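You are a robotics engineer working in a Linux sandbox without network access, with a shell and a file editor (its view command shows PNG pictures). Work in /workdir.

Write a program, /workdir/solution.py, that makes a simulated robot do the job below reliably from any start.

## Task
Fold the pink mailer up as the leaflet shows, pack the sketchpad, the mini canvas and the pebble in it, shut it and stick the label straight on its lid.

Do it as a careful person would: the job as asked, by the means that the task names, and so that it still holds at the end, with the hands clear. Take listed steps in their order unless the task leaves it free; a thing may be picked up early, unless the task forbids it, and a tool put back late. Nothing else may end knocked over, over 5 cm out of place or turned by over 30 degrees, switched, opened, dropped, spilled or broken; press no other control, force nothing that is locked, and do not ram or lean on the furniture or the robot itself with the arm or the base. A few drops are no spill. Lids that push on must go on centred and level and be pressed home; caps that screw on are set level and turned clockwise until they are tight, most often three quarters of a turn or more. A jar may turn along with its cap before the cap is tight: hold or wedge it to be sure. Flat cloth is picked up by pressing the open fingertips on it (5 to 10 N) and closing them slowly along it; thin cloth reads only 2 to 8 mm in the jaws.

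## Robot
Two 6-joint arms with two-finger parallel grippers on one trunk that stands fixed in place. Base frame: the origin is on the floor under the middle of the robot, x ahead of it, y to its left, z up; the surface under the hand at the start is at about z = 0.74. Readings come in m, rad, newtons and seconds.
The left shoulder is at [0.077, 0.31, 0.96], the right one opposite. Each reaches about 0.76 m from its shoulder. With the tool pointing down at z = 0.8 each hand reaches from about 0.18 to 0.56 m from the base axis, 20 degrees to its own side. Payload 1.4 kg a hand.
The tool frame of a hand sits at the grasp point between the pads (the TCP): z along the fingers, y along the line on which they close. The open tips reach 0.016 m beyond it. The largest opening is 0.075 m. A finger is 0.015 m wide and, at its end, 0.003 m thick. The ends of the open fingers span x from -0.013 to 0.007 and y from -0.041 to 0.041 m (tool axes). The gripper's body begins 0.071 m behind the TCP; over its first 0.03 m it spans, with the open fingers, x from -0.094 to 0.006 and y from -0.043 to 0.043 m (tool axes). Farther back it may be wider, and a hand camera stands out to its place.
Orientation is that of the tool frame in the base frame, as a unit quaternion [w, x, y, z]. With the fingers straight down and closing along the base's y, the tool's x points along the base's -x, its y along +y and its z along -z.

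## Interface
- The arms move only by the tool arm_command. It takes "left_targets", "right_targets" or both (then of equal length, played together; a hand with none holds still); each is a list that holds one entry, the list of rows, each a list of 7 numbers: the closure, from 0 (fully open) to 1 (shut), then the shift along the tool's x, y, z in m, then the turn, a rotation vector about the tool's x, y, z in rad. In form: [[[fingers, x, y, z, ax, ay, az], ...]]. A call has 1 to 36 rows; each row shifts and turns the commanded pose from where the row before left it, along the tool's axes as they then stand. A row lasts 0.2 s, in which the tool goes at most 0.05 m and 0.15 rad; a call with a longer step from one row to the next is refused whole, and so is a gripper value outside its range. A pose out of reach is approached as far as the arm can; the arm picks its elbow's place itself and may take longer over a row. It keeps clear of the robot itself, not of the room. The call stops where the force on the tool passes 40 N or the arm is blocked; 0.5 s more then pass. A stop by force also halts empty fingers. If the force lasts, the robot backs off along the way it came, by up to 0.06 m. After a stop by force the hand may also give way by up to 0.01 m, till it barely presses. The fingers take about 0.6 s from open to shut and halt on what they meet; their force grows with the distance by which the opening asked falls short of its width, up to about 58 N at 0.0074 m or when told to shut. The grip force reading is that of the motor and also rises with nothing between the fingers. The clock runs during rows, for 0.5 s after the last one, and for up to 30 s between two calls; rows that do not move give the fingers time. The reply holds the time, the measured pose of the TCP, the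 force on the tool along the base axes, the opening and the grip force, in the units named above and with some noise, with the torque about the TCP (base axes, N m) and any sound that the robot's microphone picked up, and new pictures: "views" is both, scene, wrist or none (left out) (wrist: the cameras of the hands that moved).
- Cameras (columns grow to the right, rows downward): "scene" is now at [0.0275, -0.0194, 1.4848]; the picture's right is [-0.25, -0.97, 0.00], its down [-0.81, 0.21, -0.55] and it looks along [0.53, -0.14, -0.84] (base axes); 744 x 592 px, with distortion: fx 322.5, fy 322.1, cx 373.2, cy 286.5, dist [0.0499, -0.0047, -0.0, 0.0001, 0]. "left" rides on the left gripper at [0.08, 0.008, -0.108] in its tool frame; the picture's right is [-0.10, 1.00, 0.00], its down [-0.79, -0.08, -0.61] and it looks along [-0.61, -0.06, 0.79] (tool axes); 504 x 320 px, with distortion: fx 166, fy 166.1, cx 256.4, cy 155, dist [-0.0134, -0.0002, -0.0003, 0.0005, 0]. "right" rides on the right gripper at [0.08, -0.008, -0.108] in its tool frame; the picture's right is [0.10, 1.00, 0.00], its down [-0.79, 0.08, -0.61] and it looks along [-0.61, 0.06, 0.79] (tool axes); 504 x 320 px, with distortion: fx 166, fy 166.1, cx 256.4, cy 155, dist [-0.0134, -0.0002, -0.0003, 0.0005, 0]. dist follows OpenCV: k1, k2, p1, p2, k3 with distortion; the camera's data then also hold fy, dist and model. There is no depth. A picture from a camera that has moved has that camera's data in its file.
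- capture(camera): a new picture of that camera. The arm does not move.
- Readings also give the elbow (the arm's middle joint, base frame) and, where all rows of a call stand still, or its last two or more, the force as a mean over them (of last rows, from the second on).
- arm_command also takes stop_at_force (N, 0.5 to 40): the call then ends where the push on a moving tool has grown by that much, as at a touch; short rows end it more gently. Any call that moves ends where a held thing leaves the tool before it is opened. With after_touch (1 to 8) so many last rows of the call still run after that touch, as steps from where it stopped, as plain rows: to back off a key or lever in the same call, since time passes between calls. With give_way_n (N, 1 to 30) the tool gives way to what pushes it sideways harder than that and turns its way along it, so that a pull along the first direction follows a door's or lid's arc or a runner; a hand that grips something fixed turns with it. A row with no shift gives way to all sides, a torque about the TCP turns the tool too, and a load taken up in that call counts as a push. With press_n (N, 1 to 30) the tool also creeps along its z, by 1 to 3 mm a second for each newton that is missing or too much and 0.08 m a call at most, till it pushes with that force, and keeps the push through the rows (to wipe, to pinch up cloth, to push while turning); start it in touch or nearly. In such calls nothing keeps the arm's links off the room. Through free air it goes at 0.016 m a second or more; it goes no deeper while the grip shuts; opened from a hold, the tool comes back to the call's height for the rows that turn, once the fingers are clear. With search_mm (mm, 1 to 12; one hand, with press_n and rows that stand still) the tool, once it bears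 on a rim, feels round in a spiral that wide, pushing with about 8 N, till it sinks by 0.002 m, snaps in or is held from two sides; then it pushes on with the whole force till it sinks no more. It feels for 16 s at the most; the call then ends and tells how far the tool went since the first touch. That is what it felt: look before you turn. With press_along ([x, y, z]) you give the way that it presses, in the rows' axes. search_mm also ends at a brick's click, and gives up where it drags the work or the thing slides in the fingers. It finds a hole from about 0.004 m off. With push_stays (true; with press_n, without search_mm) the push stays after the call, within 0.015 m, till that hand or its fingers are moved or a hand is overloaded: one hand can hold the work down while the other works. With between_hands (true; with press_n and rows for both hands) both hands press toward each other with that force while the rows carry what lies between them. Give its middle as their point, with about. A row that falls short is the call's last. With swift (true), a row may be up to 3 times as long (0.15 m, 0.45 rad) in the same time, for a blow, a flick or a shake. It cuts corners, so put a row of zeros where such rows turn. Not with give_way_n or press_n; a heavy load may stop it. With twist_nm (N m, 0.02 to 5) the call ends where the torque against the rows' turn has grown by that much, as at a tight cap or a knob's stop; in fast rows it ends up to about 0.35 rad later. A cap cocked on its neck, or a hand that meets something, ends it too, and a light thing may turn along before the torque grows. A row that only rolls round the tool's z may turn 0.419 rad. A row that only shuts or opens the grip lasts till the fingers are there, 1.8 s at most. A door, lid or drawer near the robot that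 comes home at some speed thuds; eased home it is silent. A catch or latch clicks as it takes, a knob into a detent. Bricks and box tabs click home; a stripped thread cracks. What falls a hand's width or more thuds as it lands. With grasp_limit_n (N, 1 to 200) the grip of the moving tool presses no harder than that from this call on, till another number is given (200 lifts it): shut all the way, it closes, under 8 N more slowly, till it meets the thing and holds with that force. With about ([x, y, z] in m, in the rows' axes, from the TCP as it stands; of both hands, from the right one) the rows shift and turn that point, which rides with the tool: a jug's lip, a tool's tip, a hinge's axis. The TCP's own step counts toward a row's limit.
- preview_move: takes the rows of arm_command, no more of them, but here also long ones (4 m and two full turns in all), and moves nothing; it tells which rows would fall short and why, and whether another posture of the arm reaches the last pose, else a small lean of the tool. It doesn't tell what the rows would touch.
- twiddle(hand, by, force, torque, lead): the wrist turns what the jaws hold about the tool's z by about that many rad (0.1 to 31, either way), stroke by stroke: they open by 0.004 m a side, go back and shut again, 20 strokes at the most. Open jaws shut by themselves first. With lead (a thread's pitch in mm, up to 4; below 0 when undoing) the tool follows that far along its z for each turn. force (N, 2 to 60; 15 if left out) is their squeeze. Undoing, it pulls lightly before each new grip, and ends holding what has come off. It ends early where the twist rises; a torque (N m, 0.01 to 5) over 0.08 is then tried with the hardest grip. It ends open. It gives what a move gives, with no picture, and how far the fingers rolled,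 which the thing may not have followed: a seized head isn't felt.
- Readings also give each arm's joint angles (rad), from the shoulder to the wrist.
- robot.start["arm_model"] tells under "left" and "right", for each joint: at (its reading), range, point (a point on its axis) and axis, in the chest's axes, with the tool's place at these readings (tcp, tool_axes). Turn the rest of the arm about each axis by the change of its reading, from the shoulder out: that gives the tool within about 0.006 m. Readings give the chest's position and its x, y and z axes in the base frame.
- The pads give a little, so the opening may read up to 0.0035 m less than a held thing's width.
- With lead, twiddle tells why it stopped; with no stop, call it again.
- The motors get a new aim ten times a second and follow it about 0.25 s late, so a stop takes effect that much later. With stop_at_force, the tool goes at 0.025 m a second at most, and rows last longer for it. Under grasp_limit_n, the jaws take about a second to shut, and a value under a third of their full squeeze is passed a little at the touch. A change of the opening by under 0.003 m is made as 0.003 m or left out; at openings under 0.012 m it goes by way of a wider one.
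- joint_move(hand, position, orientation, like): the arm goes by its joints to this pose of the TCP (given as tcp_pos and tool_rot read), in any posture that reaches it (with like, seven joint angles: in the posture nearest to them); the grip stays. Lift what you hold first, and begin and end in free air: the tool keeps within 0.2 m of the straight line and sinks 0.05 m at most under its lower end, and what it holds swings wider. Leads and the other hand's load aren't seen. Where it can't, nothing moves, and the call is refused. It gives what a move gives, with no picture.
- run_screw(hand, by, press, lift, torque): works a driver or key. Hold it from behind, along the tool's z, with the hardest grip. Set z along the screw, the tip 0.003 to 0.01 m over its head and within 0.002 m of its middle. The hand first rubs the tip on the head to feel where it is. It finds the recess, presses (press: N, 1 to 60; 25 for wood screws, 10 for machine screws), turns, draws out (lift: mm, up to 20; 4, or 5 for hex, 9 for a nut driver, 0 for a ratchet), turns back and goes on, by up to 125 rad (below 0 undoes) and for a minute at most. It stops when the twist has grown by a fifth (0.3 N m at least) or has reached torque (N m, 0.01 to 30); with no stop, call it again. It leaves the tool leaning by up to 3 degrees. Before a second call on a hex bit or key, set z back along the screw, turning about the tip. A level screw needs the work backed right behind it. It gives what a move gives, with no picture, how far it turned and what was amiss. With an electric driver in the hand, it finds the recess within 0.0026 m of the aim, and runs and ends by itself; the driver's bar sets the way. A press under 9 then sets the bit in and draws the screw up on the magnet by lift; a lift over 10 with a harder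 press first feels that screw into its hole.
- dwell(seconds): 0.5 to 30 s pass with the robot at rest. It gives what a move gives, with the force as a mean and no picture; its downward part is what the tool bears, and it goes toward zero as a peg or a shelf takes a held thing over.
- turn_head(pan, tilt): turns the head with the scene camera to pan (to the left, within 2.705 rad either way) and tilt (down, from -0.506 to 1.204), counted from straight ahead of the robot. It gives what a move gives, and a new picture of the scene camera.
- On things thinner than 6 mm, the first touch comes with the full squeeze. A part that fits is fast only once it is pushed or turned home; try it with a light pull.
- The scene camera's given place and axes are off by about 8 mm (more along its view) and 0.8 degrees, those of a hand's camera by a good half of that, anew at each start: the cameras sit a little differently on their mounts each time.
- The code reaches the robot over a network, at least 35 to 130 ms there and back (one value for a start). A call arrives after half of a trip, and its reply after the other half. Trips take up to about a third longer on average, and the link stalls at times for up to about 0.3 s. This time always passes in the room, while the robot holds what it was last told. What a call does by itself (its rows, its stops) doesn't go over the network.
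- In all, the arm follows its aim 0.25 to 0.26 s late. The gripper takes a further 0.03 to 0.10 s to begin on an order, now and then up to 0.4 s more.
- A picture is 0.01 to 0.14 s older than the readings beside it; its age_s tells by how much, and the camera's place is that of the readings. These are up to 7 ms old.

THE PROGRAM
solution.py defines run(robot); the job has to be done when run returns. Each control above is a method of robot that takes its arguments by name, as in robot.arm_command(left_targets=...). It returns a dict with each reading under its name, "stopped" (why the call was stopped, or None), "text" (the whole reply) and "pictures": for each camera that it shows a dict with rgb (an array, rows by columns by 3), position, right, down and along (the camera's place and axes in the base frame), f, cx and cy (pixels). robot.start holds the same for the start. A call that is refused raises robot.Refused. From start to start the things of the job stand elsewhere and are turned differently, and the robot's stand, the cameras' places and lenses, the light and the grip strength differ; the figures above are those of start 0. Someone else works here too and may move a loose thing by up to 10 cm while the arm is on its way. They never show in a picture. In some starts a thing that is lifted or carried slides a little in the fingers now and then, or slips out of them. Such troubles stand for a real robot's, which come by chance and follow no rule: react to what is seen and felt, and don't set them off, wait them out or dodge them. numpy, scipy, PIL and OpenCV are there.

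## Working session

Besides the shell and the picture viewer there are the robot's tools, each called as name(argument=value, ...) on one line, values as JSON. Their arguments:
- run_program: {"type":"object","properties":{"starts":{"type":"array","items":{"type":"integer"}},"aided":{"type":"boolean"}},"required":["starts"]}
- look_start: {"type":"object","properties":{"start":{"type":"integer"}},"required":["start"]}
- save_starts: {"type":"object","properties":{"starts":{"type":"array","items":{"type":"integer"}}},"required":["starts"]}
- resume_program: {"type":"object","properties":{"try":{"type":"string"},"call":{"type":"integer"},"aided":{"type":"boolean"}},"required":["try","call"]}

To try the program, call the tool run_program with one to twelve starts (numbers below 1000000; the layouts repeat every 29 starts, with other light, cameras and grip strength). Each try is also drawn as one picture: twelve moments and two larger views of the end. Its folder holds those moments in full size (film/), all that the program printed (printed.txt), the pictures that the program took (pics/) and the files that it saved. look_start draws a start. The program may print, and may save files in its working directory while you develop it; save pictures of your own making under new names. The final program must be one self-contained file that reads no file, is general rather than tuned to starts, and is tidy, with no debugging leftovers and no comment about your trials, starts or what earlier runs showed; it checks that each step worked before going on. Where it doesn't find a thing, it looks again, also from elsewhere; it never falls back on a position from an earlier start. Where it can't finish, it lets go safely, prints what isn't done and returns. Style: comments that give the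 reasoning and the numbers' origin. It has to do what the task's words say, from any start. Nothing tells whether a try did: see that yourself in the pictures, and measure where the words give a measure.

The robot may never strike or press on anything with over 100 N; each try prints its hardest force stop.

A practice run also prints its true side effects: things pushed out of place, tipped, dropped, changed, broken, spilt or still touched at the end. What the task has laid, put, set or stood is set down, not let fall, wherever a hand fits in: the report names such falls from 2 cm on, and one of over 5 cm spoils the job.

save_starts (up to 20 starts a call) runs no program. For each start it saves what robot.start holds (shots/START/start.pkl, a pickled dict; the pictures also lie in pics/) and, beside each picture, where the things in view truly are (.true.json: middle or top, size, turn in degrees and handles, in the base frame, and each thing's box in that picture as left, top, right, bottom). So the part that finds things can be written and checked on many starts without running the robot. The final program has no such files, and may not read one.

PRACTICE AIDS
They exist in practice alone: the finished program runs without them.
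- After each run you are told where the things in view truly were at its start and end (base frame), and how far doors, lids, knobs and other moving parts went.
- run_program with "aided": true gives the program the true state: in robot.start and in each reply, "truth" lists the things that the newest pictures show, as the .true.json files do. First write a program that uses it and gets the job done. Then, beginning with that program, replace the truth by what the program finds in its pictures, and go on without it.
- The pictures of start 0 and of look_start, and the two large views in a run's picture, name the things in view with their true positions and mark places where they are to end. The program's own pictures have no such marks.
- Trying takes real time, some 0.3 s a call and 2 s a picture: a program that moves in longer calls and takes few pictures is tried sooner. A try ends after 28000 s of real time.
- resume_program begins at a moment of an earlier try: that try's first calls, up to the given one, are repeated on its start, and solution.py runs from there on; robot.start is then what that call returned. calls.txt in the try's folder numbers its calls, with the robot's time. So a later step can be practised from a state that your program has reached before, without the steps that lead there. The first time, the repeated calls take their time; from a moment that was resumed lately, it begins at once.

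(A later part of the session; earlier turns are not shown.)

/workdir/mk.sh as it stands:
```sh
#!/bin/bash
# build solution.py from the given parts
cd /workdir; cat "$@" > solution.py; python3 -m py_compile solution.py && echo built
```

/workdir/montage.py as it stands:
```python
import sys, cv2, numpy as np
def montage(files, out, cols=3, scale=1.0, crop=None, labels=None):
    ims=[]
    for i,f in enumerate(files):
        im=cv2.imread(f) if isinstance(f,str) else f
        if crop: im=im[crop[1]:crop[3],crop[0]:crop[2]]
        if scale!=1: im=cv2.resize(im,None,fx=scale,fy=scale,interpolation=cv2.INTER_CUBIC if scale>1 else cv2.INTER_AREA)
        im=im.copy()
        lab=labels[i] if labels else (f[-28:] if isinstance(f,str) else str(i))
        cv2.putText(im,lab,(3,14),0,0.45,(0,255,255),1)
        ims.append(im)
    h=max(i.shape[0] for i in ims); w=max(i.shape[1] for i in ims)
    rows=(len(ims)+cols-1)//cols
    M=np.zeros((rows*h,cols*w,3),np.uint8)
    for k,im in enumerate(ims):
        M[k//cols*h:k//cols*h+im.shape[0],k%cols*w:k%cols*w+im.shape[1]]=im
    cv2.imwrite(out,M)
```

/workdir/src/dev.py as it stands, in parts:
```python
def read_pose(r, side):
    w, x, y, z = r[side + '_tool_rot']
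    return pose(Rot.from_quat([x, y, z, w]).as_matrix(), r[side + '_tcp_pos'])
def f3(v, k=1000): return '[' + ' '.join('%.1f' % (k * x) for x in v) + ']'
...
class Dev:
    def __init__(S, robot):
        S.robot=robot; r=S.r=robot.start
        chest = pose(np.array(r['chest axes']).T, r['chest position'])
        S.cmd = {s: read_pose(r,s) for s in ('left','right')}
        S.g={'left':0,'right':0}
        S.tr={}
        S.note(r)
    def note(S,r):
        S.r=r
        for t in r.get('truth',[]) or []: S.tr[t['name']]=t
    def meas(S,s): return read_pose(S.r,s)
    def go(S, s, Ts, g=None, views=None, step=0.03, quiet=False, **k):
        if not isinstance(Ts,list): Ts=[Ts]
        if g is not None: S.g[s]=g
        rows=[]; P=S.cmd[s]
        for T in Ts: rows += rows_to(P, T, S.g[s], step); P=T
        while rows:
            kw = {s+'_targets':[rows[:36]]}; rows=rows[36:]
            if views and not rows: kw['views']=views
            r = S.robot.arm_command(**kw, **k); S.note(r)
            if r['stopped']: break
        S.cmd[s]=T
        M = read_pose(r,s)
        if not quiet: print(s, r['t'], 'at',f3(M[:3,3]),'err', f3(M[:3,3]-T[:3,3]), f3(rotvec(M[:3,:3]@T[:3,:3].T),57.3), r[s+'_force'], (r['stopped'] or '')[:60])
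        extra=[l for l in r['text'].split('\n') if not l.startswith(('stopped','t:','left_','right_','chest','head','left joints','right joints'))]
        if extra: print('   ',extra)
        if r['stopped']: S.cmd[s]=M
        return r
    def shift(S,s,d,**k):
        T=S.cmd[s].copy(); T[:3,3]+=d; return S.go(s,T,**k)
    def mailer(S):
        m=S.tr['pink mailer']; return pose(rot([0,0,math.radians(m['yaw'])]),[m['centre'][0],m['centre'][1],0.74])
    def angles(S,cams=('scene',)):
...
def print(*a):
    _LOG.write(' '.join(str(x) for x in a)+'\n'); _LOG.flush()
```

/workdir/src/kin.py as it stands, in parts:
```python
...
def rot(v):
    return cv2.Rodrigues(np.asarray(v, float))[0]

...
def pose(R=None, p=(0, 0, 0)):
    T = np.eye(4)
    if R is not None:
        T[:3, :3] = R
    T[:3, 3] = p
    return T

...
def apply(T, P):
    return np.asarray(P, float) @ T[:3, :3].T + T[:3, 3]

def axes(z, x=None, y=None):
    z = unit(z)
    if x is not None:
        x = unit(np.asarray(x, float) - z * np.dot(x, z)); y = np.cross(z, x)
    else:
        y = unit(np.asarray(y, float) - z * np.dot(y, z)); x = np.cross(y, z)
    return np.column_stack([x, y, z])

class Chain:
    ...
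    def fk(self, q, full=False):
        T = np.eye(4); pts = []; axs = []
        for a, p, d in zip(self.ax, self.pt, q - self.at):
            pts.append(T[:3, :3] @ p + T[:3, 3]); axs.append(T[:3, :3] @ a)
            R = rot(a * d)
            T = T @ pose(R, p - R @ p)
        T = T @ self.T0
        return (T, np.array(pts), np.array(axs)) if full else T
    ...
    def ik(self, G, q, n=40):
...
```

View /workdir/m1.png

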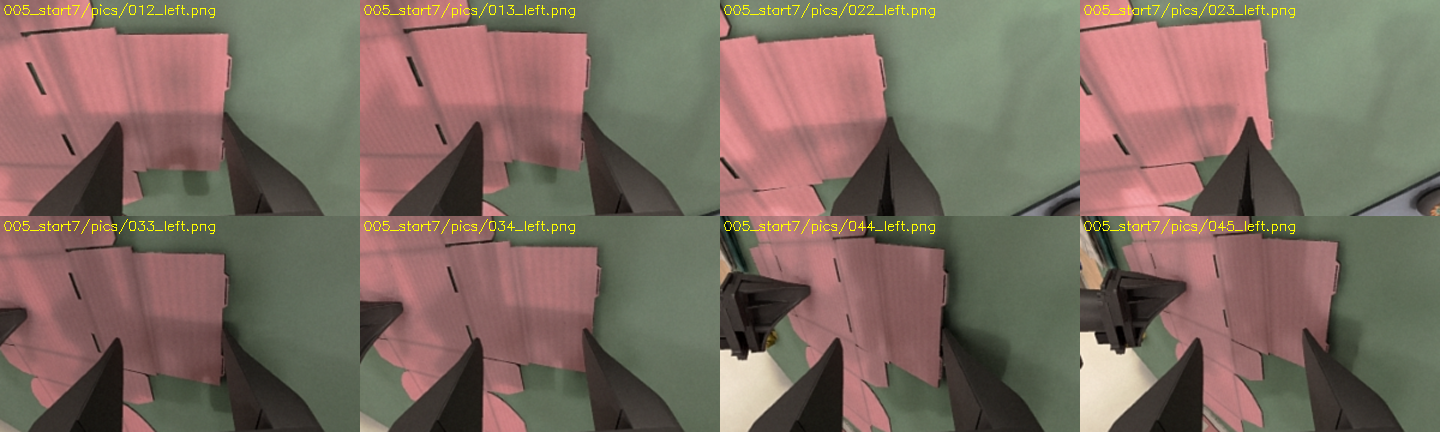

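```bash
cd /workdir; python3 - <<'E'
s=open('src/dev.py').read()
s=s.replace("r[s+'_force'], (r['stopped'] or '')[:60])","r[s+'_force'], 'oth',r[('left' if s=='right' else 'right')+'_force'],(r['stopped'] or '')[:40])")
open('src/dev.py','w').write(s)
E
cat > exp.py <<'E'
def run(robot):
    S=Dev(robot); M=S.mailer()
    D = axes([0,0,-1], x=[-1,0,0])
    R=M[:3,:3]
    Rh=axes(R@[-0.7,0.0,-1], x=[-1,0,0])
    S.go('right', pose(Rh,apply(M,[0.06,0,0.05])), g=1,quiet=True)
    S.go('right', pose(Rh,apply(M,[0.06,0,0.0])), stop_at_force=4, step=0.004,quiet=True)
    r=robot.arm_command(right_targets=[[[1,0,0,0,0,0,0]]*8],press_n=15,push_stays=True,press_along=(Rh.T@[0,0,-1]).tolist()); print(r['right_force'],r['stopped'],r['text'].split('\n')[-1],r['t'])
    S.go('left', pose(D,[0.35,0.2,0.95]), g=0)
    def T(x,z,tilt):
        a=math.radians(tilt)
        Rl=axes(R@[math.sin(a),0,-math.cos(a)], x=R@[0,-1,0])
        return pose(Rl,apply(M,[x,0,z])-Rl@[0,0.0375,0.016])
    S.go('left', T(-0.245,0.04,12))
    S.go('left', T(-0.245,-0.02,12), stop_at_force=3, step=0.004)
    S.go('left', [T(-0.245,-0.002,12),T(-0.197,-0.002,12)],step=0.004)
    arc=lambda a,r,t: T(-0.093-r*math.cos(math.radians(a)),r*math.sin(math.radians(a)),t)
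    S.go('left',[arc(a,0.104,12+a) for a in (5,10,15,20,25,30)],step=0.004,views='wrist')
    S.angles()
    S.go('left',[arc(30,0.08,45)],step=0.004,views='wrist')
    S.angles()
    for x in (-0.13,-0.11,-0.09,-0.07,-0.05):
        print('x',x)
        S.go('left',[T(x,0.04,55)],step=0.006,quiet=True)
        S.angles()
        S.go('left',[T(-0.16,0.02,55)],step=0.01,quiet=True)
        S.angles()
    robot.dwell(seconds=20); S.angles()
E
./mk.sh src/kin.py src/dev.py exp.py
```

```text
built
```

run_program(starts=[7], aided=true)

```text
start 7: the program ran to its end; ended at 75 s after 33 calls; force stops 0; side effects: mailer is still touched; picture: runs/006_start7/film.png
truly, at the start (base frame, m): pink mailer middle [0.429, -0.146, 0.741], turned -77.0 degrees; sketchpad middle [0.447, 0.382, 0.754], turned -40.0 degrees; pink mailer inside top [0.433, -0.145, 0.743], turned -77.0 degrees; mini canvas middle [0.537, 0.363, 0.754], turned -124.0 degrees; pebble middle [0.487, 0.3, 0.755], turned 52.0 degrees; label middle [0.614, 0.251, 0.821], turned -128.0 degrees; pink mailer left front ear middle [0.316, -0.053, 0.741], turned to -0.0 degrees (shut 90.0, open 0.0); pink mailer left wall top middle [0.394, 0.01, 0.741], turned to 0.0 degrees (shut 90.0, open 0.0); pink mailer left inner wall middle [0.386, 0.043, 0.741], turned to 0.0 degrees (shut 90.0, open 0.0); pink mailer left outer wall middle [0.401, -0.024, 0.741], turned to -0.0 degrees (shut 90.0, open 0.0); pink mailer front wall middle [0.341, -0.166, 0.741], turned to 0.0 degrees (shut 90.0, open 0.0); pink mailer left back ear middle [0.49, -0.013, 0.741], turned to 0.0 degrees (shut 90.0, open 0.0); pink mailer back wall middle [0.518, -0.126, 0.741], turned to -0.0 degrees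 (shut 90.0, open 0.0); pink mailer right front ear middle [0.368, -0.279, 0.741], turned to -0.0 degrees (shut 90.0, open 0.0); pink mailer left lid wing middle [0.581, -0.003, 0.741], turned to 0.0 degrees (shut 90.0, open 0.0); pink mailer right outer wall middle [0.457, -0.268, 0.741], turned to -0.0 degrees (shut 90.0, open 0.0)
truly, at the end (base frame, m): pink mailer middle [0.43, -0.144, 0.741], turned -77.0 degrees; sketchpad middle [0.447, 0.382, 0.754], turned -40.0 degrees; pink mailer inside top [0.434, -0.143, 0.743], turned -77.0 degrees; mini canvas middle [0.537, 0.363, 0.754], turned -124.0 degrees; pebble middle [0.487, 0.3, 0.755], turned 52.0 degrees; label middle [0.614, 0.251, 0.821], turned -128.0 degrees; pink mailer left wall top middle [0.394, 0.012, 0.742], turned to -0.3 degrees (shut 90.0, open 0.0); pink mailer left outer wall middle [0.402, -0.022, 0.742], turned to 0.3 degrees (shut 90.0, open 0.0); pink mailer left inner wall middle [0.386, 0.045, 0.742], turned to -0.2 degrees (shut 90.0, open 0.0); pink mailer right outer wall middle [0.458, -0.266, 0.741], turned to 0.0 degrees (shut 90.0, open 0.0); pink mailer right wall top middle [0.465, -0.3, 0.742], turned to -0.0 degrees (shut 90.0, open 0.0); pink mailer right back ear middle [0.543, -0.237, 0.742], turned to 0.0 degrees (shut 90.0, open 0.0); pink mailer left back ear middle [0.491, -0.011, 0.742], turned to 0.0 degrees (shut 90.0, open 0.0); pink mailer right front ear middle [0.369, -0.277, 0.742], turned to 0.0 degrees (shut 90.0, open 0.0); pink mailer back wall middle [0.518, -0.124, 0.741], turned to 0.0 degrees (shut 90.0, open 0.0); pink mailer left front ear middle [0.317, -0.051, 0.742], turned to -0.0 degrees (shut 90.0, open 0.0)
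truly, parts that move: pink mailer left front ear turns from 90 (shut) to 0 (open) degrees: -0 at the start, -0 to -0 on the way, -0 at the end; pink mailer left wall top turns from 90 (shut) to 0 (open) degrees: 0 at the start, -0.3 to 9.3 on the way, -0.3 at the end; pink mailer left inner wall turns from 90 (shut) to 0 (open) degrees: 0 at the start, -0.2 to 9.1 on the way, -0.2 at the end; pink mailer left outer wall turns from 90 (shut) to 0 (open) degrees: -0 at the start, -0 to 4.2 on the way, 0.3 at the end; pink mailer front wall turns from 90 (shut) to 0 (open) degrees: 0 at the start, 0 to 0 on the way, 0 at the end; pink mailer left back ear turns from 90 (shut) to 0 (open) degrees: 0 at the start, 0 to 0 on the way, 0 at the end; pink mailer back wall turns from 90 (shut) to 0 (open) degrees: -0 at the start, -0 to -0 on the way, 0 at the end; pink mailer right front ear turns from 90 (shut) to 0 (open) degrees: -0 at the start, -0 to -0 on the way, 0 at the end
```

```bash
cd /workdir; d=$(ls -d runs/* | tail -1); cut -c1-200 $d/log.txt; python3 -c "
from montage import *
import glob
f=sorted(glob.glob('$d/pics/*scene.png'))
montage(f[1:13],'m1.png',4,1.4,(250,180,520,380))"
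```

```text
[-2.5, -3.8, 9.7] None head pan, tilt: [0.222, 1.014] 8.5
left 11.5 at [349.9 200.2 949.9] err [-0.1 0.2 -0.1] [-0.1 -0.2 0.0] [-0.7, -0.2, 0.0] oth [-1.6, -3.9, 12.2] 
left 13.5 at [382.3 64.5 806.7] err [0.9 4.3 3.3] [0.4 -0.5 0.1] [-0.1, 0.3, 0.4] oth [-2.6, -5.2, 14.7] 
left 16.9 at [385.2 62.0 764.1] err [3.8 1.8 20.7] [0.3 -0.8 0.1] [0.0, 0.6, 0.5] oth [-2.0, -4.6, 14.0] stopped in row 14 (left hand): the force
left 20.3 at [389.3 29.6 762.0] err [-2.9 16.1 0.6] [2.6 0.5 0.3] [-1.4, 4.2, 1.5] oth [-2.1, -5.2, 14.0] 
left 24.8 at [389.3 39.1 808.8] err [-2.4 23.4 -20.2] [6.3 1.7 2.0] [-0.6, 5.1, 0.9] oth [-2.9, -5.9, 14.0] 
  TRUTH m=([0.429, -0.145, 0.741], -77.0, 0) ROW=0 LIW=0 LWT=0 LOW=0 RWT=0 RBE=0 RFE=0 BW=0 FW=0 LBE=0
left 26.8 at [396.9 -0.8 819.7] err [1.0 1.9 1.9] [0.2 -0.3 0.3] [-2.5, -0.1, 0.2] oth [-1.7, -4.8, 14.0] 
  TRUTH m=([0.429, -0.145, 0.741], -77.0, 0) ROW=0 LWT=0 LOW=0 LIW=0 RWT=0 RBE=0 RFE=0 BW=0 FW=0 LBE=0
x -0.13
  TRUTH m=([0.429, -0.145, 0.741], -77.0, 0) ROW=0 LOW=0 LWT=0 RWT=0 LIW=0 RBE=0 RFE=0 BW=0 LBE=0 FW=0
  TRUTH m=([0.429, -0.145, 0.741], -77.0, 0) LWT=0 LOW=0 ROW=0 LIW=0 RWT=0 RBE=0 RFE=0 LBE=0 BW=0 FW=0
x -0.11
  TRUTH m=([0.429, -0.145, 0.741], -77.0, 0) ROW=0 LOW=0 LWT=0 RWT=0 RBE=0 RFE=0 BW=0 LBE=0 FW=0 LIW=0
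  TRUTH m=([0.429, -0.145, 0.741], -77.0, 0) LWT=0 LOW=0 LIW=0 ROW=0 RWT=0 RBE=0 LBE=0 RFE=0 BW=0 LFE=0
x -0.09
  TRUTH m=([0.429, -0.145, 0.741], -77.0, 0) ROW=0 LOW=0 RWT=0 RBE=0 LWT=0 RFE=0 BW=0 FW=0 LBE=0 LFE=0
  TRUTH m=([0.429, -0.145, 0.741], -77.0, 0) LWT=0 LOW=0 LIW=0 ROW=0 RWT=0 RBE=0 LBE=0 RFE=0 BW=0 LFE=0
x -0.07
  TRUTH m=([0.429, -0.145, 0.741], -77.0, 0) ROW=0 LOW=0 RWT=0 RBE=0 RFE=0 BW=0 FW=0 LWT=0 LBE=0 RIW=0
  TRUTH m=([0.43, -0.145, 0.741], -77.0, 0) LWT=0 LOW=0 LIW=0 ROW=0 RWT=0 RBE=0 LBE=0 RFE=0 LFE=0 BW=0
x -0.05
  TRUTH m=([0.43, -0.145, 0.741], -77.0, 0) ROW=0 RWT=0 RBE=0 RFE=0 LOW=0 BW=0 FW=0 LBE=0 RIW=0 LWT=0
  TRUTH m=([0.43, -0.145, 0.741], -77.0, 0) LWT=0 LOW=0 LIW=0 ROW=0 RWT=0 RBE=0 LBE=0 RFE=0 BW=0 LFE=0
  TRUTH m=([0.43, -0.144, 0.741], -77.0, 0) LWT=0 LOW=0 LIW=0 ROW=0 RWT=0 RBE=0 LBE=0 RFE=0 BW=0 LFE=0
```

View /workdir/m1.png

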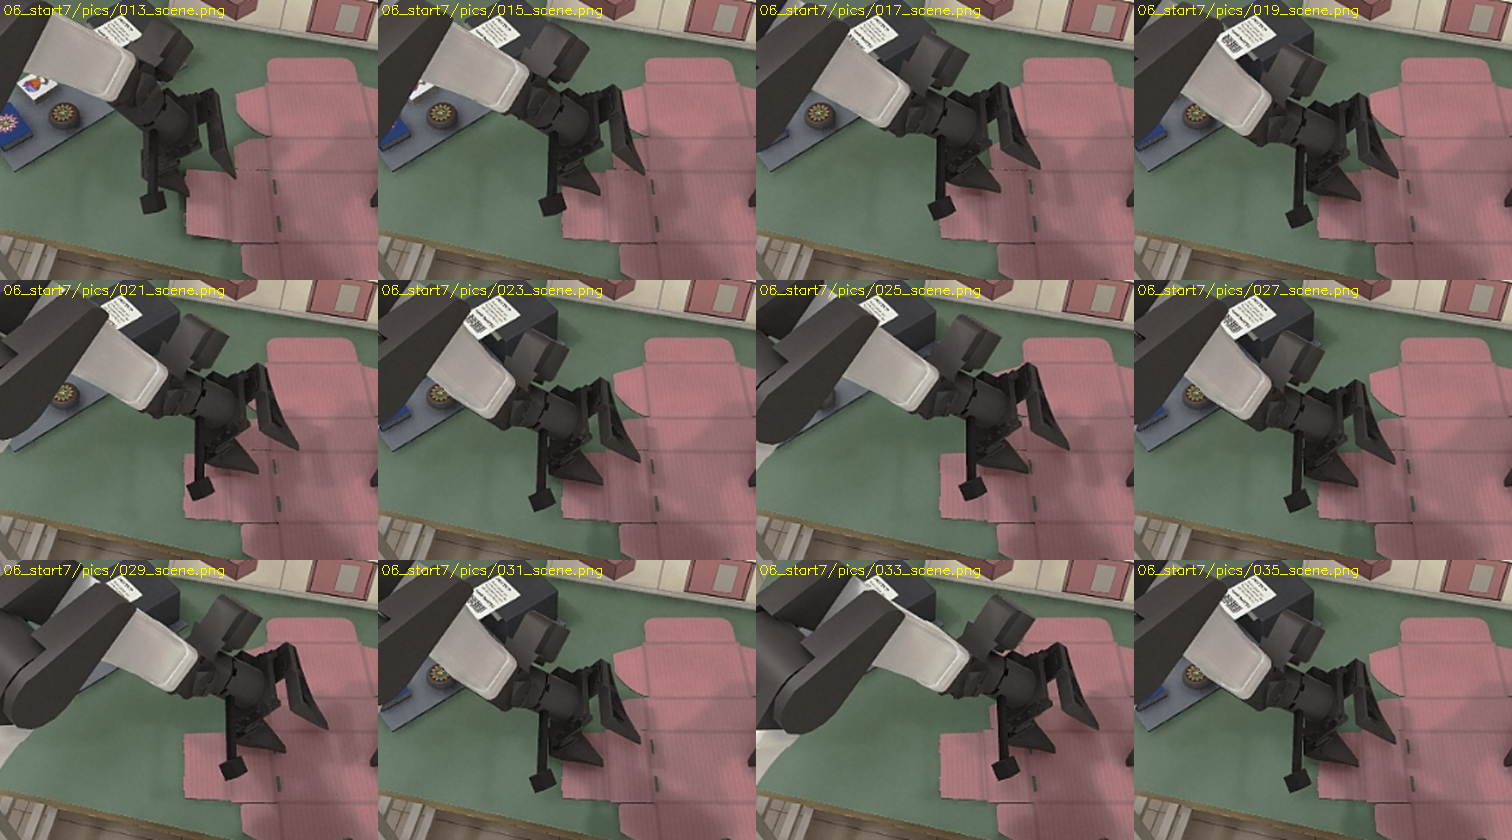

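```bash
cd /workdir; cat >> src/dev.py <<'E'
def hold(S,s,n=12):
    Rh=S.cmd[s][:3,:3]
    r=S.robot.arm_command(**{s+'_targets':[[[S.g[s],0,0,0,0,0,0]]*8]},press_n=n,push_stays=True,press_along=(Rh.T@[0,0,-1]).tolist()); S.note(r)
    S.cmd[s]=S.meas(s)
def short(S,keys,cams=('scene',)):
    o={}
    for c in cams:
        r=S.robot.capture(camera=c)
        for t in r['truth']:
            S.tr[t['name']]=t
            if 'now' in t: o[''.join(w[0] for w in t['name'][12:].split()).upper()]=round(t['now'])
    return ' '.join('%s=%s'%(k,o.get(k)) for k in keys.split())
E
cat > exp.py <<'E'
def run(robot):
    S=Dev(robot); M=S.mailer()
    D = axes([0,0,-1], x=[-1,0,0])
    R=M[:3,:3]
    Rh=axes(R@[-0.5,-0.3,-1], x=R@[1,0,0])
    S.go('right', pose(Rh,apply(M,[0.05,0.04,0.05])), g=1,quiet=True)
    S.go('right', pose(Rh,apply(M,[0.05,0.04,0.0])), stop_at_force=4, step=0.004,quiet=True)
    S.shift('right',[0,0,-0.008])
    S.shift('right',R@[0,-0.06,0],step=0.01)
    hold(S,'right')
    S.angles(); M=S.mailer(); R=M[:3,:3]
    S.go('left', pose(D,[0.35,0.2,0.95]), g=0)
    def T(y,z,tilt):
        a=math.radians(tilt)
        Rl=axes(R@[0,math.sin(a),-math.cos(a)], x=R@[-1,0,0])
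        s=-np.sign(Rl[:,1]@R[:,1])
        return pose(Rl,apply(M,[-0.05,y,z])-Rl@[0,s*0.0375,0.016])
    S.go('left', T(-0.16,0.06,45))
    S.go('left', [T(-0.16,-0.015,45),T(-0.11,-0.015,45),T(-0.105,0.0,45)],step=0.01,views='wrist')
    S.go('left', [T(-0.10,0.01,45)],step=0.01,views='wrist')
    for y,z in ((-0.1,0.02),(-0.085,0.025),(-0.07,0.03),(-0.055,0.03),(-0.04,0.03),(-0.02,0.025),(-0.01,0.02)):
        S.go('left',[T(y,z,45)],step=0.006)
        a=short(S,'FW LFE')
        S.go('left',[T(-0.11,0.005,45)],step=0.01,quiet=True)
        print(y,z,a,'->',short(S,'FW LFE'))
    robot.dwell(seconds=20); S.angles()
E
./mk.sh src/kin.py src/dev.py exp.py
```

```text
built
```

run_program(starts=[7], aided=true)

```text
start 7: the program ran to its end; ended at 76 s after 40 calls; force stops 0; side effects: mailer is still touched; picture: runs/007_start7/film.png
truly, at the start (base frame, m): pink mailer middle [0.429, -0.146, 0.741], turned -77.0 degrees; sketchpad middle [0.447, 0.382, 0.754], turned -40.0 degrees; pink mailer inside top [0.433, -0.145, 0.743], turned -77.0 degrees; mini canvas middle [0.537, 0.363, 0.754], turned -124.0 degrees; pebble middle [0.487, 0.3, 0.755], turned 52.0 degrees; label middle [0.614, 0.251, 0.821], turned -128.0 degrees; pink mailer left front ear middle [0.316, -0.053, 0.741], turned to -0.0 degrees (shut 90.0, open 0.0); pink mailer left wall top middle [0.394, 0.01, 0.741], turned to 0.0 degrees (shut 90.0, open 0.0); pink mailer left inner wall middle [0.386, 0.043, 0.741], turned to 0.0 degrees (shut 90.0, open 0.0); pink mailer left outer wall middle [0.401, -0.024, 0.741], turned to -0.0 degrees (shut 90.0, open 0.0); pink mailer front wall middle [0.341, -0.166, 0.741], turned to 0.0 degrees (shut 90.0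, open 0.0); pink mailer left back ear middle [0.49, -0.013, 0.741], turned to 0.0 degrees (shut 90.0, open 0.0); pink mailer back wall middle [0.518, -0.126, 0.741], turned to -0.0 degrees (shut 90.0, open 0.0); pink mailer right front ear middle [0.368, -0.279, 0.741], turned to -0.0 degrees (shut 90.0, open 0.0); pink mailer left lid wing middle [0.581, -0.003, 0.741], turned to 0.0 degrees (shut 90.0, open 0.0); pink mailer right outer wall middle [0.457, -0.268, 0.741], turned to -0.0 degrees (shut 90.0, open 0.0)
truly, at the end (base frame, m): pink mailer middle [0.403, -0.147, 0.741], turned -80.0 degrees; sketchpad middle [0.447, 0.382, 0.754], turned -40.0 degrees; pink mailer inside top [0.407, -0.147, 0.743], turned -80.0 degrees; mini canvas middle [0.537, 0.363, 0.754], turned -124.0 degrees; pebble middle [0.487, 0.3, 0.755], turned 52.0 degrees; label middle [0.614, 0.251, 0.821], turned -128.0 degrees; pink mailer left front ear middle [0.295, -0.049, 0.742], turned to -0.0 degrees (shut 90.0, open 0.0); pink mailer back wall middle [0.492, -0.132, 0.741], turned to 0.0 degrees (shut 90.0, open 0.0); pink mailer right outer wall middle [0.425, -0.271, 0.741], turned to 0.0 degrees (shut 90.0, open 0.0); pink mailer right back ear middle [0.511, -0.246, 0.742], turned to 0.0 degrees (shut 90.0, open 0.0); pink mailer front wall middle [0.314, -0.163, 0.742], turned to 0.0 degrees (shut 90.0, open 0.0); pink mailer right wall top middle [0.431, -0.305, 0.742], turned to -0.0 degrees (shut 90.0, open 0.0); pink mailer left outer wall middle [0.381, -0.024, 0.742], turned to 0.0 degrees (shut 90.0, open 0.0); pink mailer right front ear middle [0.335, -0.277, 0.741], turned to 0.0 degrees (shut 90.0, open 0.0); pink mailer left wall top middle [0.375, 0.01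, 0.742], turned to -0.0 degrees (shut 90.0, open 0.0); pink mailer right inner wall middle [0.437, -0.339, 0.742], turned to -0.0 degrees (shut 90.0, open 0.0)
truly, parts that move: pink mailer left front ear turns from 90 (shut) to 0 (open) degrees: -0 at the start, -0 to -0 on the way, -0 at the end; pink mailer left wall top turns from 90 (shut) to 0 (open) degrees: 0 at the start, 0 to 0 on the way, -0 at the end; pink mailer left inner wall turns from 90 (shut) to 0 (open) degrees: 0 at the start, 0 to 0 on the way, 0 at the end; pink mailer left outer wall turns from 90 (shut) to 0 (open) degrees: -0 at the start, -0 to -0 on the way, 0 at the end; pink mailer front wall turns from 90 (shut) to 0 (open) degrees: 0 at the start, 0 to 0.1 on the way, 0 at the end; pink mailer left back ear turns from 90 (shut) to 0 (open) degrees: 0 at the start, 0 to 0 on the way, 0 at the end; pink mailer back wall turns from 90 (shut) to 0 (open) degrees: -0 at the start, -0 to -0 on the way, 0 at the end; pink mailer right front ear turns from 90 (shut) to 0 (open) degrees: -0 at the start, -0 to -0 on the way, 0 at the end
```

```bash
cd /workdir; d=$(ls -d runs/* | tail -1); cut -c1-200 $d/log.txt; python3 -c "
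from montage import *
import glob
f=sorted(glob.glob('$d/pics/*scene.png'))
montage([f[i] for i in (1,2,6,10,14,15)],'m1.png',3,1.3,(250,200,600,470))"
```

```text
right 7.7 at [480.8 -184.8 760.4] err [-0.1 -0.3 7.5] [0.2 0.2 0.1] [-0.2, 0.0, 2.3] oth [-0.3, 0.5, -0.4] 
right 9.6 at [438.5 -193.6 760.1] err [16.1 4.4 7.2] [1.6 -3.2 0.2] [3.6, 1.2, 2.7] oth [-0.4, -0.1, -0.1] 
  TRUTH m=([0.403, -0.148, 0.741], -80.0, 0) BW=0 ROW=0 RBE=0 RWT=0 FW=0 RFE=0 RIW=0 L=0 RLW=0 LBE=0
left 14.8 at [349.4 200.7 950.3] err [-0.6 0.7 0.3] [-0.2 -0.6 0.0] [-1.9, 0.6, -1.0] oth [1.1, 0.0, 11.3] 
left 18.1 at [265.0 -77.8 856.0] err [13.3 46.1 18.2] [-5.9 4.5 10.9] [0.5, 1.8, 0.1] oth [0.2, -0.5, 11.3] 
    ['left hand out of reach, approached as far as the arm can: row 13 (row 13: the arm would meet the other arm; short by 0.024 m and 0.105 rad)']
left 20.2 at [262.6 -86.9 788.3] err [-43.3 27.5 10.5] [-5.8 4.6 10.6] [0.0, -0.2, 0.3] oth [0.0, -0.4, 11.7] 
    ["left hand out of reach, approached as far as the arm can: row 8 (row 8: the arm would meet the robot's body; short by 0.003 m and 0.0 rad)"]
left 21.3 at [264.4 -84.0 788.2] err [-46.4 29.5 0.4] [-5.3 4.7 10.7] [-0.6, -1.4, -0.4] oth [1.2, -1.1, 12.4] 
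left 22.3 at [264.6 -82.1 794.5] err [-46.2 31.4 -3.3] [-5.0 4.7 10.6] [0.1, -2.0, -1.2] oth [1.8, 0.5, 12.4] 
-0.1 0.02 FW=0 LFE=0 -> FW=0 LFE=0
left 25.3 at [279.0 -76.0 799.7] err [-46.6 34.9 -3.1] [-4.8 4.8 10.6] [0.4, -1.4, 0.2] oth [1.2, -1.2, 11.8] 
-0.085 0.025 FW=0 LFE=0 -> FW=0 LFE=0
left 29.1 at [292.6 -69.8 802.7] err [-47.8 38.5 -5.1] [-4.5 4.7 10.6] [-0.2, -1.2, -0.5] oth [0.4, -0.8, 12.4] 
-0.07 0.03 FW=0 LFE=0 -> FW=0 LFE=0
left 33.8 at [305.9 -64.7 801.0] err [-49.2 41.0 -6.8] [-4.5 4.5 10.5] [0.3, -1.4, 0.0] oth [1.3, 0.1, 12.2] 
-0.055 0.03 FW=0 LFE=0 -> FW=0 LFE=0
left 39.2 at [320.4 -59.6 800.2] err [-49.5 43.5 -7.6] [-4.6 4.4 10.5] [-0.3, 0.4, 0.5] oth [0.3, -1.0, 12.8] 
-0.04 0.03 FW=0 LFE=0 -> FW=0 LFE=0
left 45.5 at [340.3 -52.8 794.6] err [-49.3 46.8 -8.2] [-4.5 4.2 10.6] [0.2, -1.5, -0.2] oth [1.5, -0.9, 12.6] 
-0.02 0.025 FW=0 LFE=0 -> FW=0 LFE=0
left 52.3 at [348.5 -49.5 787.8] err [-50.9 48.4 -10.0] [-4.3 4.2 10.5] [0.2, -0.5, -0.2] oth [-0.1, -1.0, 12.6] 
-0.01 0.02 FW=0 LFE=0 -> FW=0 LFE=0
  TRUTH m=([0.403, -0.147, 0.741], -80.0, 0) LFE=0 BW=0 ROW=0 RBE=0 FW=0 RWT=0 LOW=0 RFE=0 LWT=0 RIW=0
```

View /workdir/m1.png

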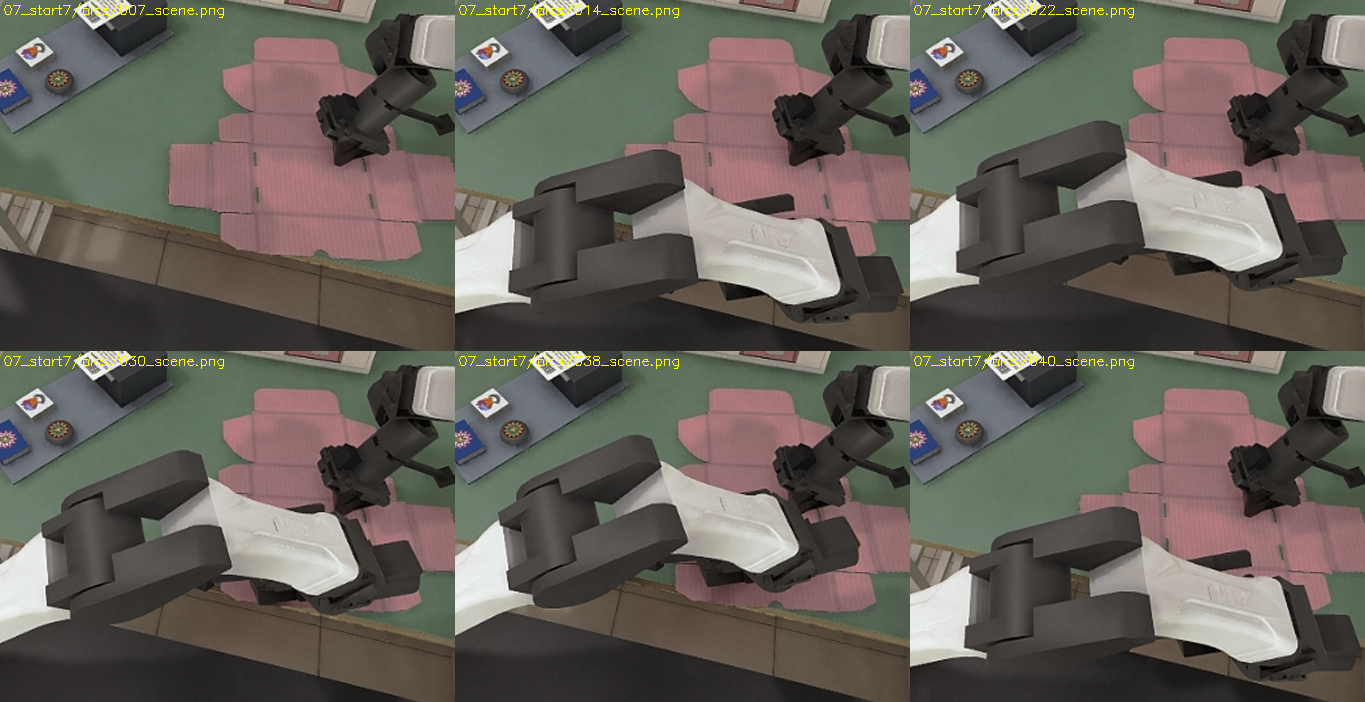

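```bash
cd /workdir; cat > exp.py <<'E'
def run(robot):
    S=Dev(robot); M=S.mailer()
    D = axes([0,0,-1], x=[-1,0,0])
    R=M[:3,:3]
    S.go('right', pose(D,[0.3,-0.35,0.9]), g=0)
    S.go('left', pose(D,[0.35,0.2,0.95]), g=1)
    Rh=axes(R@[0.8,-0.2,-1], x=R@[-1,0,0])
    Rh=axes(R@[0.6,-0.2,-1], x=R@[0,-1,0])
    S.go('left', pose(Rh,apply(M,[-0.07,0.04,0.05])), g=1,quiet=True)
    S.go('left', pose(Rh,apply(M,[-0.07,0.04,0.0])), stop_at_force=4, step=0.004,quiet=True)
    S.shift('left',[0,0,-0.015])
    S.shift('left',R@[0,-0.08,0],step=0.01)
    hold(S,'left')
    S.angles(); M=S.mailer(); R=M[:3,:3]
    def T(y,z,tilt):
        a=math.radians(tilt)
        Rl=axes(R@[0,math.sin(a),-math.cos(a)], x=R@[1,0,0])
        s=-np.sign(Rl[:,1]@R[:,1])
        return pose(Rl,apply(M,[0.06,y,z])-Rl@[0,s*0.0375,0.016])
    S.go('right', T(-0.15,0.06,35))
    S.go('right', [T(-0.15,-0.015,35),T(-0.11,-0.015,35),T(-0.105,0.0,35)],step=0.01,views='wrist')
    S.go('right', [T(-0.10,0.01,35)],step=0.01,views='wrist')
    for y,z in ((-0.1,0.02),(-0.085,0.025),(-0.07,0.03),(-0.055,0.03),(-0.04,0.03),(-0.02,0.025),(-0.01,0.02)):
        S.go('right',[T(y,z,35)],step=0.006,quiet=True)
        a=short(S,'FW RFE',('right',))
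        S.go('right',[T(-0.11,0.005,35)],step=0.01,quiet=True)
        print(y,z,a,'->',short(S,'FW RFE',('right',)))
    robot.dwell(seconds=20); S.angles()
E
./mk.sh src/kin.py src/dev.py exp.py
```

```text
built
```

run_program(starts=[7], aided=true)

```text
start 7: the program ran to its end; ended at 79 s after 41 calls; force stops 0; side effects: mailer is still touched; picture: runs/008_start7/film.png
truly, at the start (base frame, m): pink mailer middle [0.429, -0.146, 0.741], turned -77.0 degrees; sketchpad middle [0.447, 0.382, 0.754], turned -40.0 degrees; pink mailer inside top [0.433, -0.145, 0.743], turned -77.0 degrees; mini canvas middle [0.537, 0.363, 0.754], turned -124.0 degrees; pebble middle [0.487, 0.3, 0.755], turned 52.0 degrees; label middle [0.614, 0.251, 0.821], turned -128.0 degrees; pink mailer left front ear middle [0.316, -0.053, 0.741], turned to -0.0 degrees (shut 90.0, open 0.0); pink mailer left wall top middle [0.394, 0.01, 0.741], turned to 0.0 degrees (shut 90.0, open 0.0); pink mailer left inner wall middle [0.386, 0.043, 0.741], turned to 0.0 degrees (shut 90.0, open 0.0); pink mailer left outer wall middle [0.401, -0.024, 0.741], turned to -0.0 degrees (shut 90.0, open 0.0); pink mailer front wall middle [0.341, -0.166, 0.741], turned to 0.0 degrees (shut 90.0, open 0.0); pink mailer left back ear middle [0.49, -0.013, 0.741], turned to 0.0 degrees (shut 90.0, open 0.0); pink mailer back wall middle [0.518, -0.126, 0.741], turned to -0.0 degrees (shut 90.0, open 0.0); pink mailer right front ear middle [0.368, -0.279, 0.741], turned to -0.0 degrees (shut 90.0, open 0.0); pink mailer left lid wing middle [0.581, -0.003, 0.741], turned to 0.0 degrees (shut 90.0, open 0.0); pink mailer right outer wall middle [0.457, -0.268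, 0.741], turned to -0.0 degrees (shut 90.0, open 0.0)
truly, at the end (base frame, m): pink mailer middle [0.398, -0.183, 0.741], turned -69.0 degrees; sketchpad middle [0.447, 0.382, 0.754], turned -40.0 degrees; pink mailer inside top [0.402, -0.182, 0.743], turned -69.0 degrees; mini canvas middle [0.537, 0.363, 0.754], turned -124.0 degrees; label middle [0.614, 0.251, 0.821], turned -128.0 degrees; pink mailer left outer wall middle [0.354, -0.066, 0.741], turned to 0.0 degrees (shut 90.0, open 0.0); pink mailer left back ear middle [0.44, -0.043, 0.742], turned to 0.0 degrees (shut 90.0, open 0.0); pink mailer left wall top middle [0.342, -0.034, 0.742], turned to -0.0 degrees (shut 90.0, open 0.0); pink mailer front wall middle [0.314, -0.215, 0.742], turned to 0.0 degrees (shut 90.0, open 0.0); pink mailer right front ear middle [0.356, -0.324, 0.742], turned to -0.0 degrees (shut 90.0, open 0.0); pink mailer back wall middle [0.483, -0.151, 0.741], turned to 0.0 degrees (shut 90.0, open 0.0); pink mailer left inner wall middle [0.329, -0.002, 0.742], turned to -0.0 degrees (shut 90.0, open 0.0); pink mailer left front ear middle [0.274, -0.106, 0.742], turned to 0.0 degrees (shut 90.0, open 0.0); pink mailer left lid wing middle [0.529, -0.021, 0.742], turned to 0.0 degrees (shut 90.0, open 0.0); pink mailer right outer wall middle [0.443, -0.3, 0.742], turned to 0.1 degrees (shut 90.0, open 0.0); pink mailer lid middle [0.566, -0.12, 0.742], turned to -0.0 degrees (shut 90.0, open 0.0)
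truly, parts that move: pink mailer left front ear turns from 90 (shut) to 0 (open) degrees: -0 at the start, -0 to -0 on the way, 0 at the end; pink mailer left wall top turns from 90 (shut) to 0 (open) degrees: 0 at the start, 0 to 0 on the way, -0 at the end; pink mailer left inner wall turns from 90 (shut) to 0 (open) degrees: 0 at the start, 0 to 0 on the way, -0 at the end; pink mailer left outer wall turns from 90 (shut) to 0 (open) degrees: -0 at the start, -0 to -0 on the way, 0 at the end; pink mailer front wall turns from 90 (shut) to 0 (open) degrees: 0 at the start, 0 to 0 on the way, 0 at the end; pink mailer left back ear turns from 90 (shut) to 0 (open) degrees: 0 at the start, 0 to 0 on the way, 0 at the end; pink mailer back wall turns from 90 (shut) to 0 (open) degrees: -0 at the start, -0 to -0 on the way, 0 at the end; pink mailer right front ear turns from 90 (shut) to 0 (open) degrees: -0 at the start, -0 to -0 on the way, -0 at the end
```

```bash
cd /workdir; d=$(ls -d runs/* | tail -1); cut -c1-200 $d/log.txt; python3 -c "
from montage import *
import glob
f=sorted(glob.glob('$d/pics/*right.png'))
montage([f[i] for i in (1,2,5,9,13,14)],'m1.png',3,1)"
```

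```text
right 3.0 at [298.3 -350.9 902.4] err [-1.7 -0.9 2.4] [-0.5 0.0 -0.1] [0.4, -0.4, 0.7] oth [-0.5, -0.3, -1.1] 
left 6.0 at [349.1 201.0 950.4] err [-0.9 1.0 0.4] [-0.2 -0.5 0.0] [-2.0, 0.7, -0.3] oth [-0.3, 0.6, 0.3] 
left 12.6 at [460.6 -69.3 761.7] err [3.4 -2.2 14.7] [-0.7 -0.7 -0.1] [-0.1, 0.1, 0.3] oth [0.7, -0.2, 0.0] 
left 14.8 at [397.9 -91.7 762.3] err [18.6 -6.6 15.3] [-3.0 -2.5 0.6] [2.4, 1.2, 4.3] oth [0.2, 0.3, 0.5] 
  TRUTH m=([0.398, -0.175, 0.741], -69.0, 0) LOW=0 LBE=0 LWT=0 BW=0 LIW=0 LFE=0 LLW=0 FW=0 L=0 RFE=0
right 21.1 at [297.7 -279.0 836.5] err [-1.9 -1.9 1.9] [-0.3 0.5 -0.2] [0.0, 1.0, -0.1] oth [0.0, 4.7, 10.9] 
right 22.8 at [299.3 -278.5 798.6] err [-42.3 -17.6 24.0] [-0.3 0.1 -0.1] [0.9, 0.2, 0.8] oth [-2.0, 5.1, 12.0] 
    ['right hand out of reach, approached as far as the arm can: row 5 (row 5: joint 3 at its end (1 is at the shoulder); short by 0.008 m and 0.0 rad)']
right 23.8 at [301.5 -277.3 806.5] err [-44.8 -18.2 21.9] [-0.3 0.3 -0.1] [0.4, 0.1, -0.7] oth [-0.3, 4.9, 11.4] 
-0.1 0.02 FW=0 RFE=0 -> FW=0 RFE=0
-0.085 0.025 FW=0 RFE=0 -> FW=0 RFE=0
-0.07 0.03 FW=0 RFE=0 -> FW=0 RFE=0
-0.055 0.03 FW=0 RFE=0 -> FW=0 RFE=0
-0.04 0.03 FW=0 RFE=0 -> FW=0 RFE=0
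-0.02 0.025 FW=0 RFE=0 -> FW=0 RFE=0
-0.01 0.02 FW=0 RFE=0 -> FW=0 RFE=0
  TRUTH m=([0.398, -0.183, 0.741], -69.0, 0) LOW=0 LBE=0 LWT=0 FW=0 RFE=0 BW=0 LIW=0 LFE=0 LLW=0 ROW=0 L=0
```

View /workdir/m1.png

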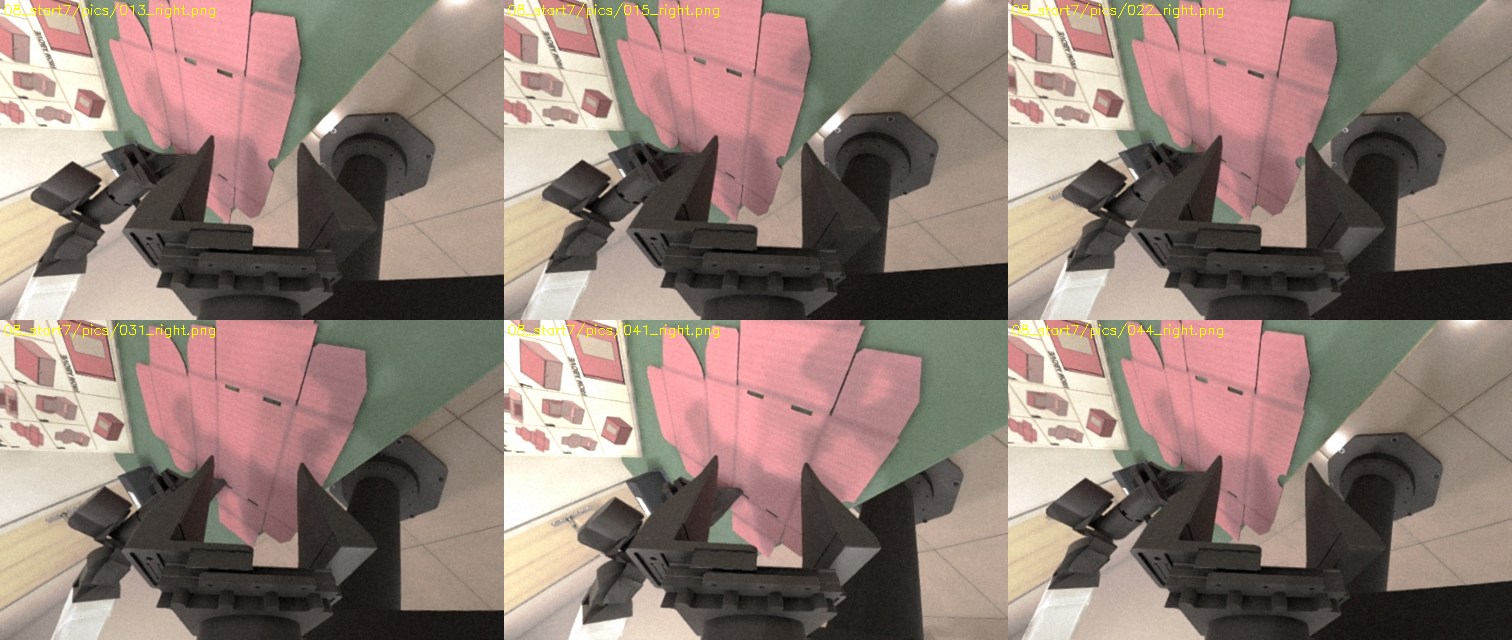

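```bash
cd /workdir; cat > dry.py <<'E'
"""Kinematics-only stand-in for the robot: checks reach of a program offline."""
import sys, pickle, json, numpy as np
exec(open('src/kin.py').read())
def truth(i):
    t={}
    for c in ['scene','left','right']:
        for x in json.load(open(f'shots/{i}/pics/000_{c}.true.json'))['things']: t[x['name']]=x
    return list(t.values())
class Fake:
    class Refused(Exception): pass
    def __init__(S,i,verbose=True):
        S.start=pickle.load(open(f'shots/{i}/start.pkl','rb')); S.start['truth']=truth(i); r=S.start
        chest = pose(np.array(r['chest axes']).T, r['chest position'])
        S.ch={s:Chain(r['arm_model'][s],chest) for s in ('left','right')}
        S.q={s:S.ch[s].at.copy() for s in S.ch}; S.T={s:S.ch[s].fk(S.q[s]) for s in S.ch}
        S.n=0; S.v=verbose; S.g={'left':0,'right':0}
    def reply(S,stopped=None):
        r=dict(S.start); r['stopped']=stopped; r['text']=''; r['t']=S.n
        for s in S.ch:
            x,y,z,w=Rot.from_matrix(S.T[s][:3,:3]).as_quat()
            r[s+'_tcp_pos']=S.T[s][:3,3].tolist(); r[s+'_tool_rot']=[w,x,y,z]
            r[s+'_joint angles']=np.insert(S.q[s],2,0).tolist()
        return r
    def arm_command(S,left_targets=None,right_targets=None,stop_at_force=None,**k):
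        S.n+=1; stopped=None
        for s,rows in (('left',left_targets),('right',right_targets)):
            if not rows: continue
            worst=0; margin=9
            for row in rows[0]:
                S.T[s]=S.T[s]@pose(rot(row[4:]),row[1:4])
                S.q[s],e=S.ch[s].ik(S.T[s],S.q[s]); worst=max(worst,e)
                m=np.minimum(S.q[s]-S.ch[s].lim[:,0],S.ch[s].lim[:,1]-S.q[s]); margin=min(margin,m.min())
                o=0.0375*(1-row[0])
                if stop_at_force and apply(S.T[s],[[0,o,.016],[0,-o,.016]])[:,2].min()<0.741: stopped='force'; break
            _,pts,_=S.ch[s].fk(S.q[s],True)
            if S.v: sys.stdout.write('%d %s tcp %s q %s wrist %s %s\n'%(S.n,s[0],np.round(S.T[s][:3,3],3),np.round(S.q[s],2),np.round(pts[3],2),'FAIL %.3f'%worst if worst>1e-3 else ('tight' if margin<.1 else '')))
        return S.reply(stopped)
    def capture(S,**k): return S.reply()
    def dwell(S,**k): return S.reply()
    def turn_head(S,**k): return S.reply()
    def preview_move(S,**k): return S.reply()
if __name__=='__main__':
    g={}; exec(open('solution.py').read(),g); g['run'](Fake(int(sys.argv[1])))
E
sed -i 's/\[0.06,y,z\]/[-0.03,y,z]/; s/,35)/,25)/g; s/-0.07,0.04,0.05/-0.08,0.05,0.05/; s/-0.07,0.04,0.0\]/-0.08,0.05,0.0]/; s/R@\[0.6,-0.2,-1\]/R@[0.9,-0.2,-1]/' exp.py; ./mk.sh src/kin.py src/dev.py exp.py; python3 dry.py 7 | head -12
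```

```text
built
1 r tcp [ 0.3  -0.35  0.9 ] q [-0.17  0.11  2.03  1.    1.57 -0.17] wrist [ 0.34 -0.35  1.14] 
2 l tcp [0.35 0.2  0.95] q [0.29 0.3  1.6  1.24 1.57 0.29] wrist [0.39 0.2  1.19] 
3 l tcp [ 0.46  -0.056  0.79 ] q [0.49 1.05 1.24 0.43 0.94 0.8 ] wrist [0.48 0.08 0.98] 
4 l tcp [ 0.46  -0.056  0.751] q [0.49 1.14 1.24 0.35 0.94 0.8 ] wrist [0.48 0.08 0.94] 
5 l tcp [ 0.46  -0.056  0.736] q [0.49 1.17 1.23 0.32 0.94 0.8 ] wrist [0.48 0.08 0.92] 
6 l tcp [ 0.382 -0.074  0.736] q [0.61 0.99 1.65 0.01 0.99 0.93] wrist [0.4  0.06 0.92] 
7 l tcp [ 0.382 -0.074  0.736] q [0.61 0.99 1.65 0.01 0.99 0.93] wrist [0.4  0.06 0.92] 
8 r tcp [ 0.302 -0.144  0.831] q [ 0.84  0.06  2.51  0.21  1.82 -1.  ] wrist [ 0.21 -0.14  1.05] 
9 r tcp [ 0.346 -0.134  0.771] q [ 0.75  0.4   2.43 -0.06  1.78 -1.09] wrist [ 0.25 -0.13  0.99] 
10 r tcp [ 0.351 -0.133  0.781] q [ 0.74  0.37  2.4  -0.01  1.78 -1.1 ] wrist [ 0.25 -0.12  1.  ] 
11 r tcp [ 0.351 -0.133  0.791] q [ 0.74  0.33  2.39  0.03  1.78 -1.1 ] wrist [ 0.25 -0.12  1.01] 
12 r tcp [ 0.341 -0.135  0.776] q [ 0.76  0.37  2.44 -0.05  1.79 -1.08] wrist [ 0.24 -0.13  0.99] 
```

```bash
cd /workdir; sed -i 's/\[-0.03,y,z\]/[-0.045,y,z]/; s/T(-0.15,/T(-0.138,/g' exp.py;  sed -i 's/^    S.angles(); M=S.mailer(); R=M\[:3,:3\]/    S.angles(); M=S.mailer(); R=M[:3,:3]\n    if hasattr(robot,"ch"): M=pose(rot([0,0,-1.2]),[0.398,-0.175,0.74]); R=M[:3,:3]/' exp.py; ./mk.sh src/kin.py src/dev.py exp.py; python3 dry.py 7 | sed -n 8,11p
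```

```text
built
8 r tcp [ 0.278 -0.173  0.831] q [ 0.8  -0.14  2.7   0.18  1.75 -1.17] wrist [ 0.18 -0.18  1.05] 
9 r tcp [ 0.309 -0.161  0.771] q [ 0.74  0.26  2.67 -0.19  1.73 -1.23] wrist [ 0.21 -0.17  0.99] 
10 r tcp [ 0.314 -0.16   0.781] q [ 0.74  0.22  2.64 -0.13  1.72 -1.24] wrist [ 0.21 -0.16  1.  ] 
11 r tcp [ 0.314 -0.16   0.791] q [ 0.74  0.17  2.63 -0.07  1.72 -1.24] wrist [ 0.21 -0.16  1.01] 
```

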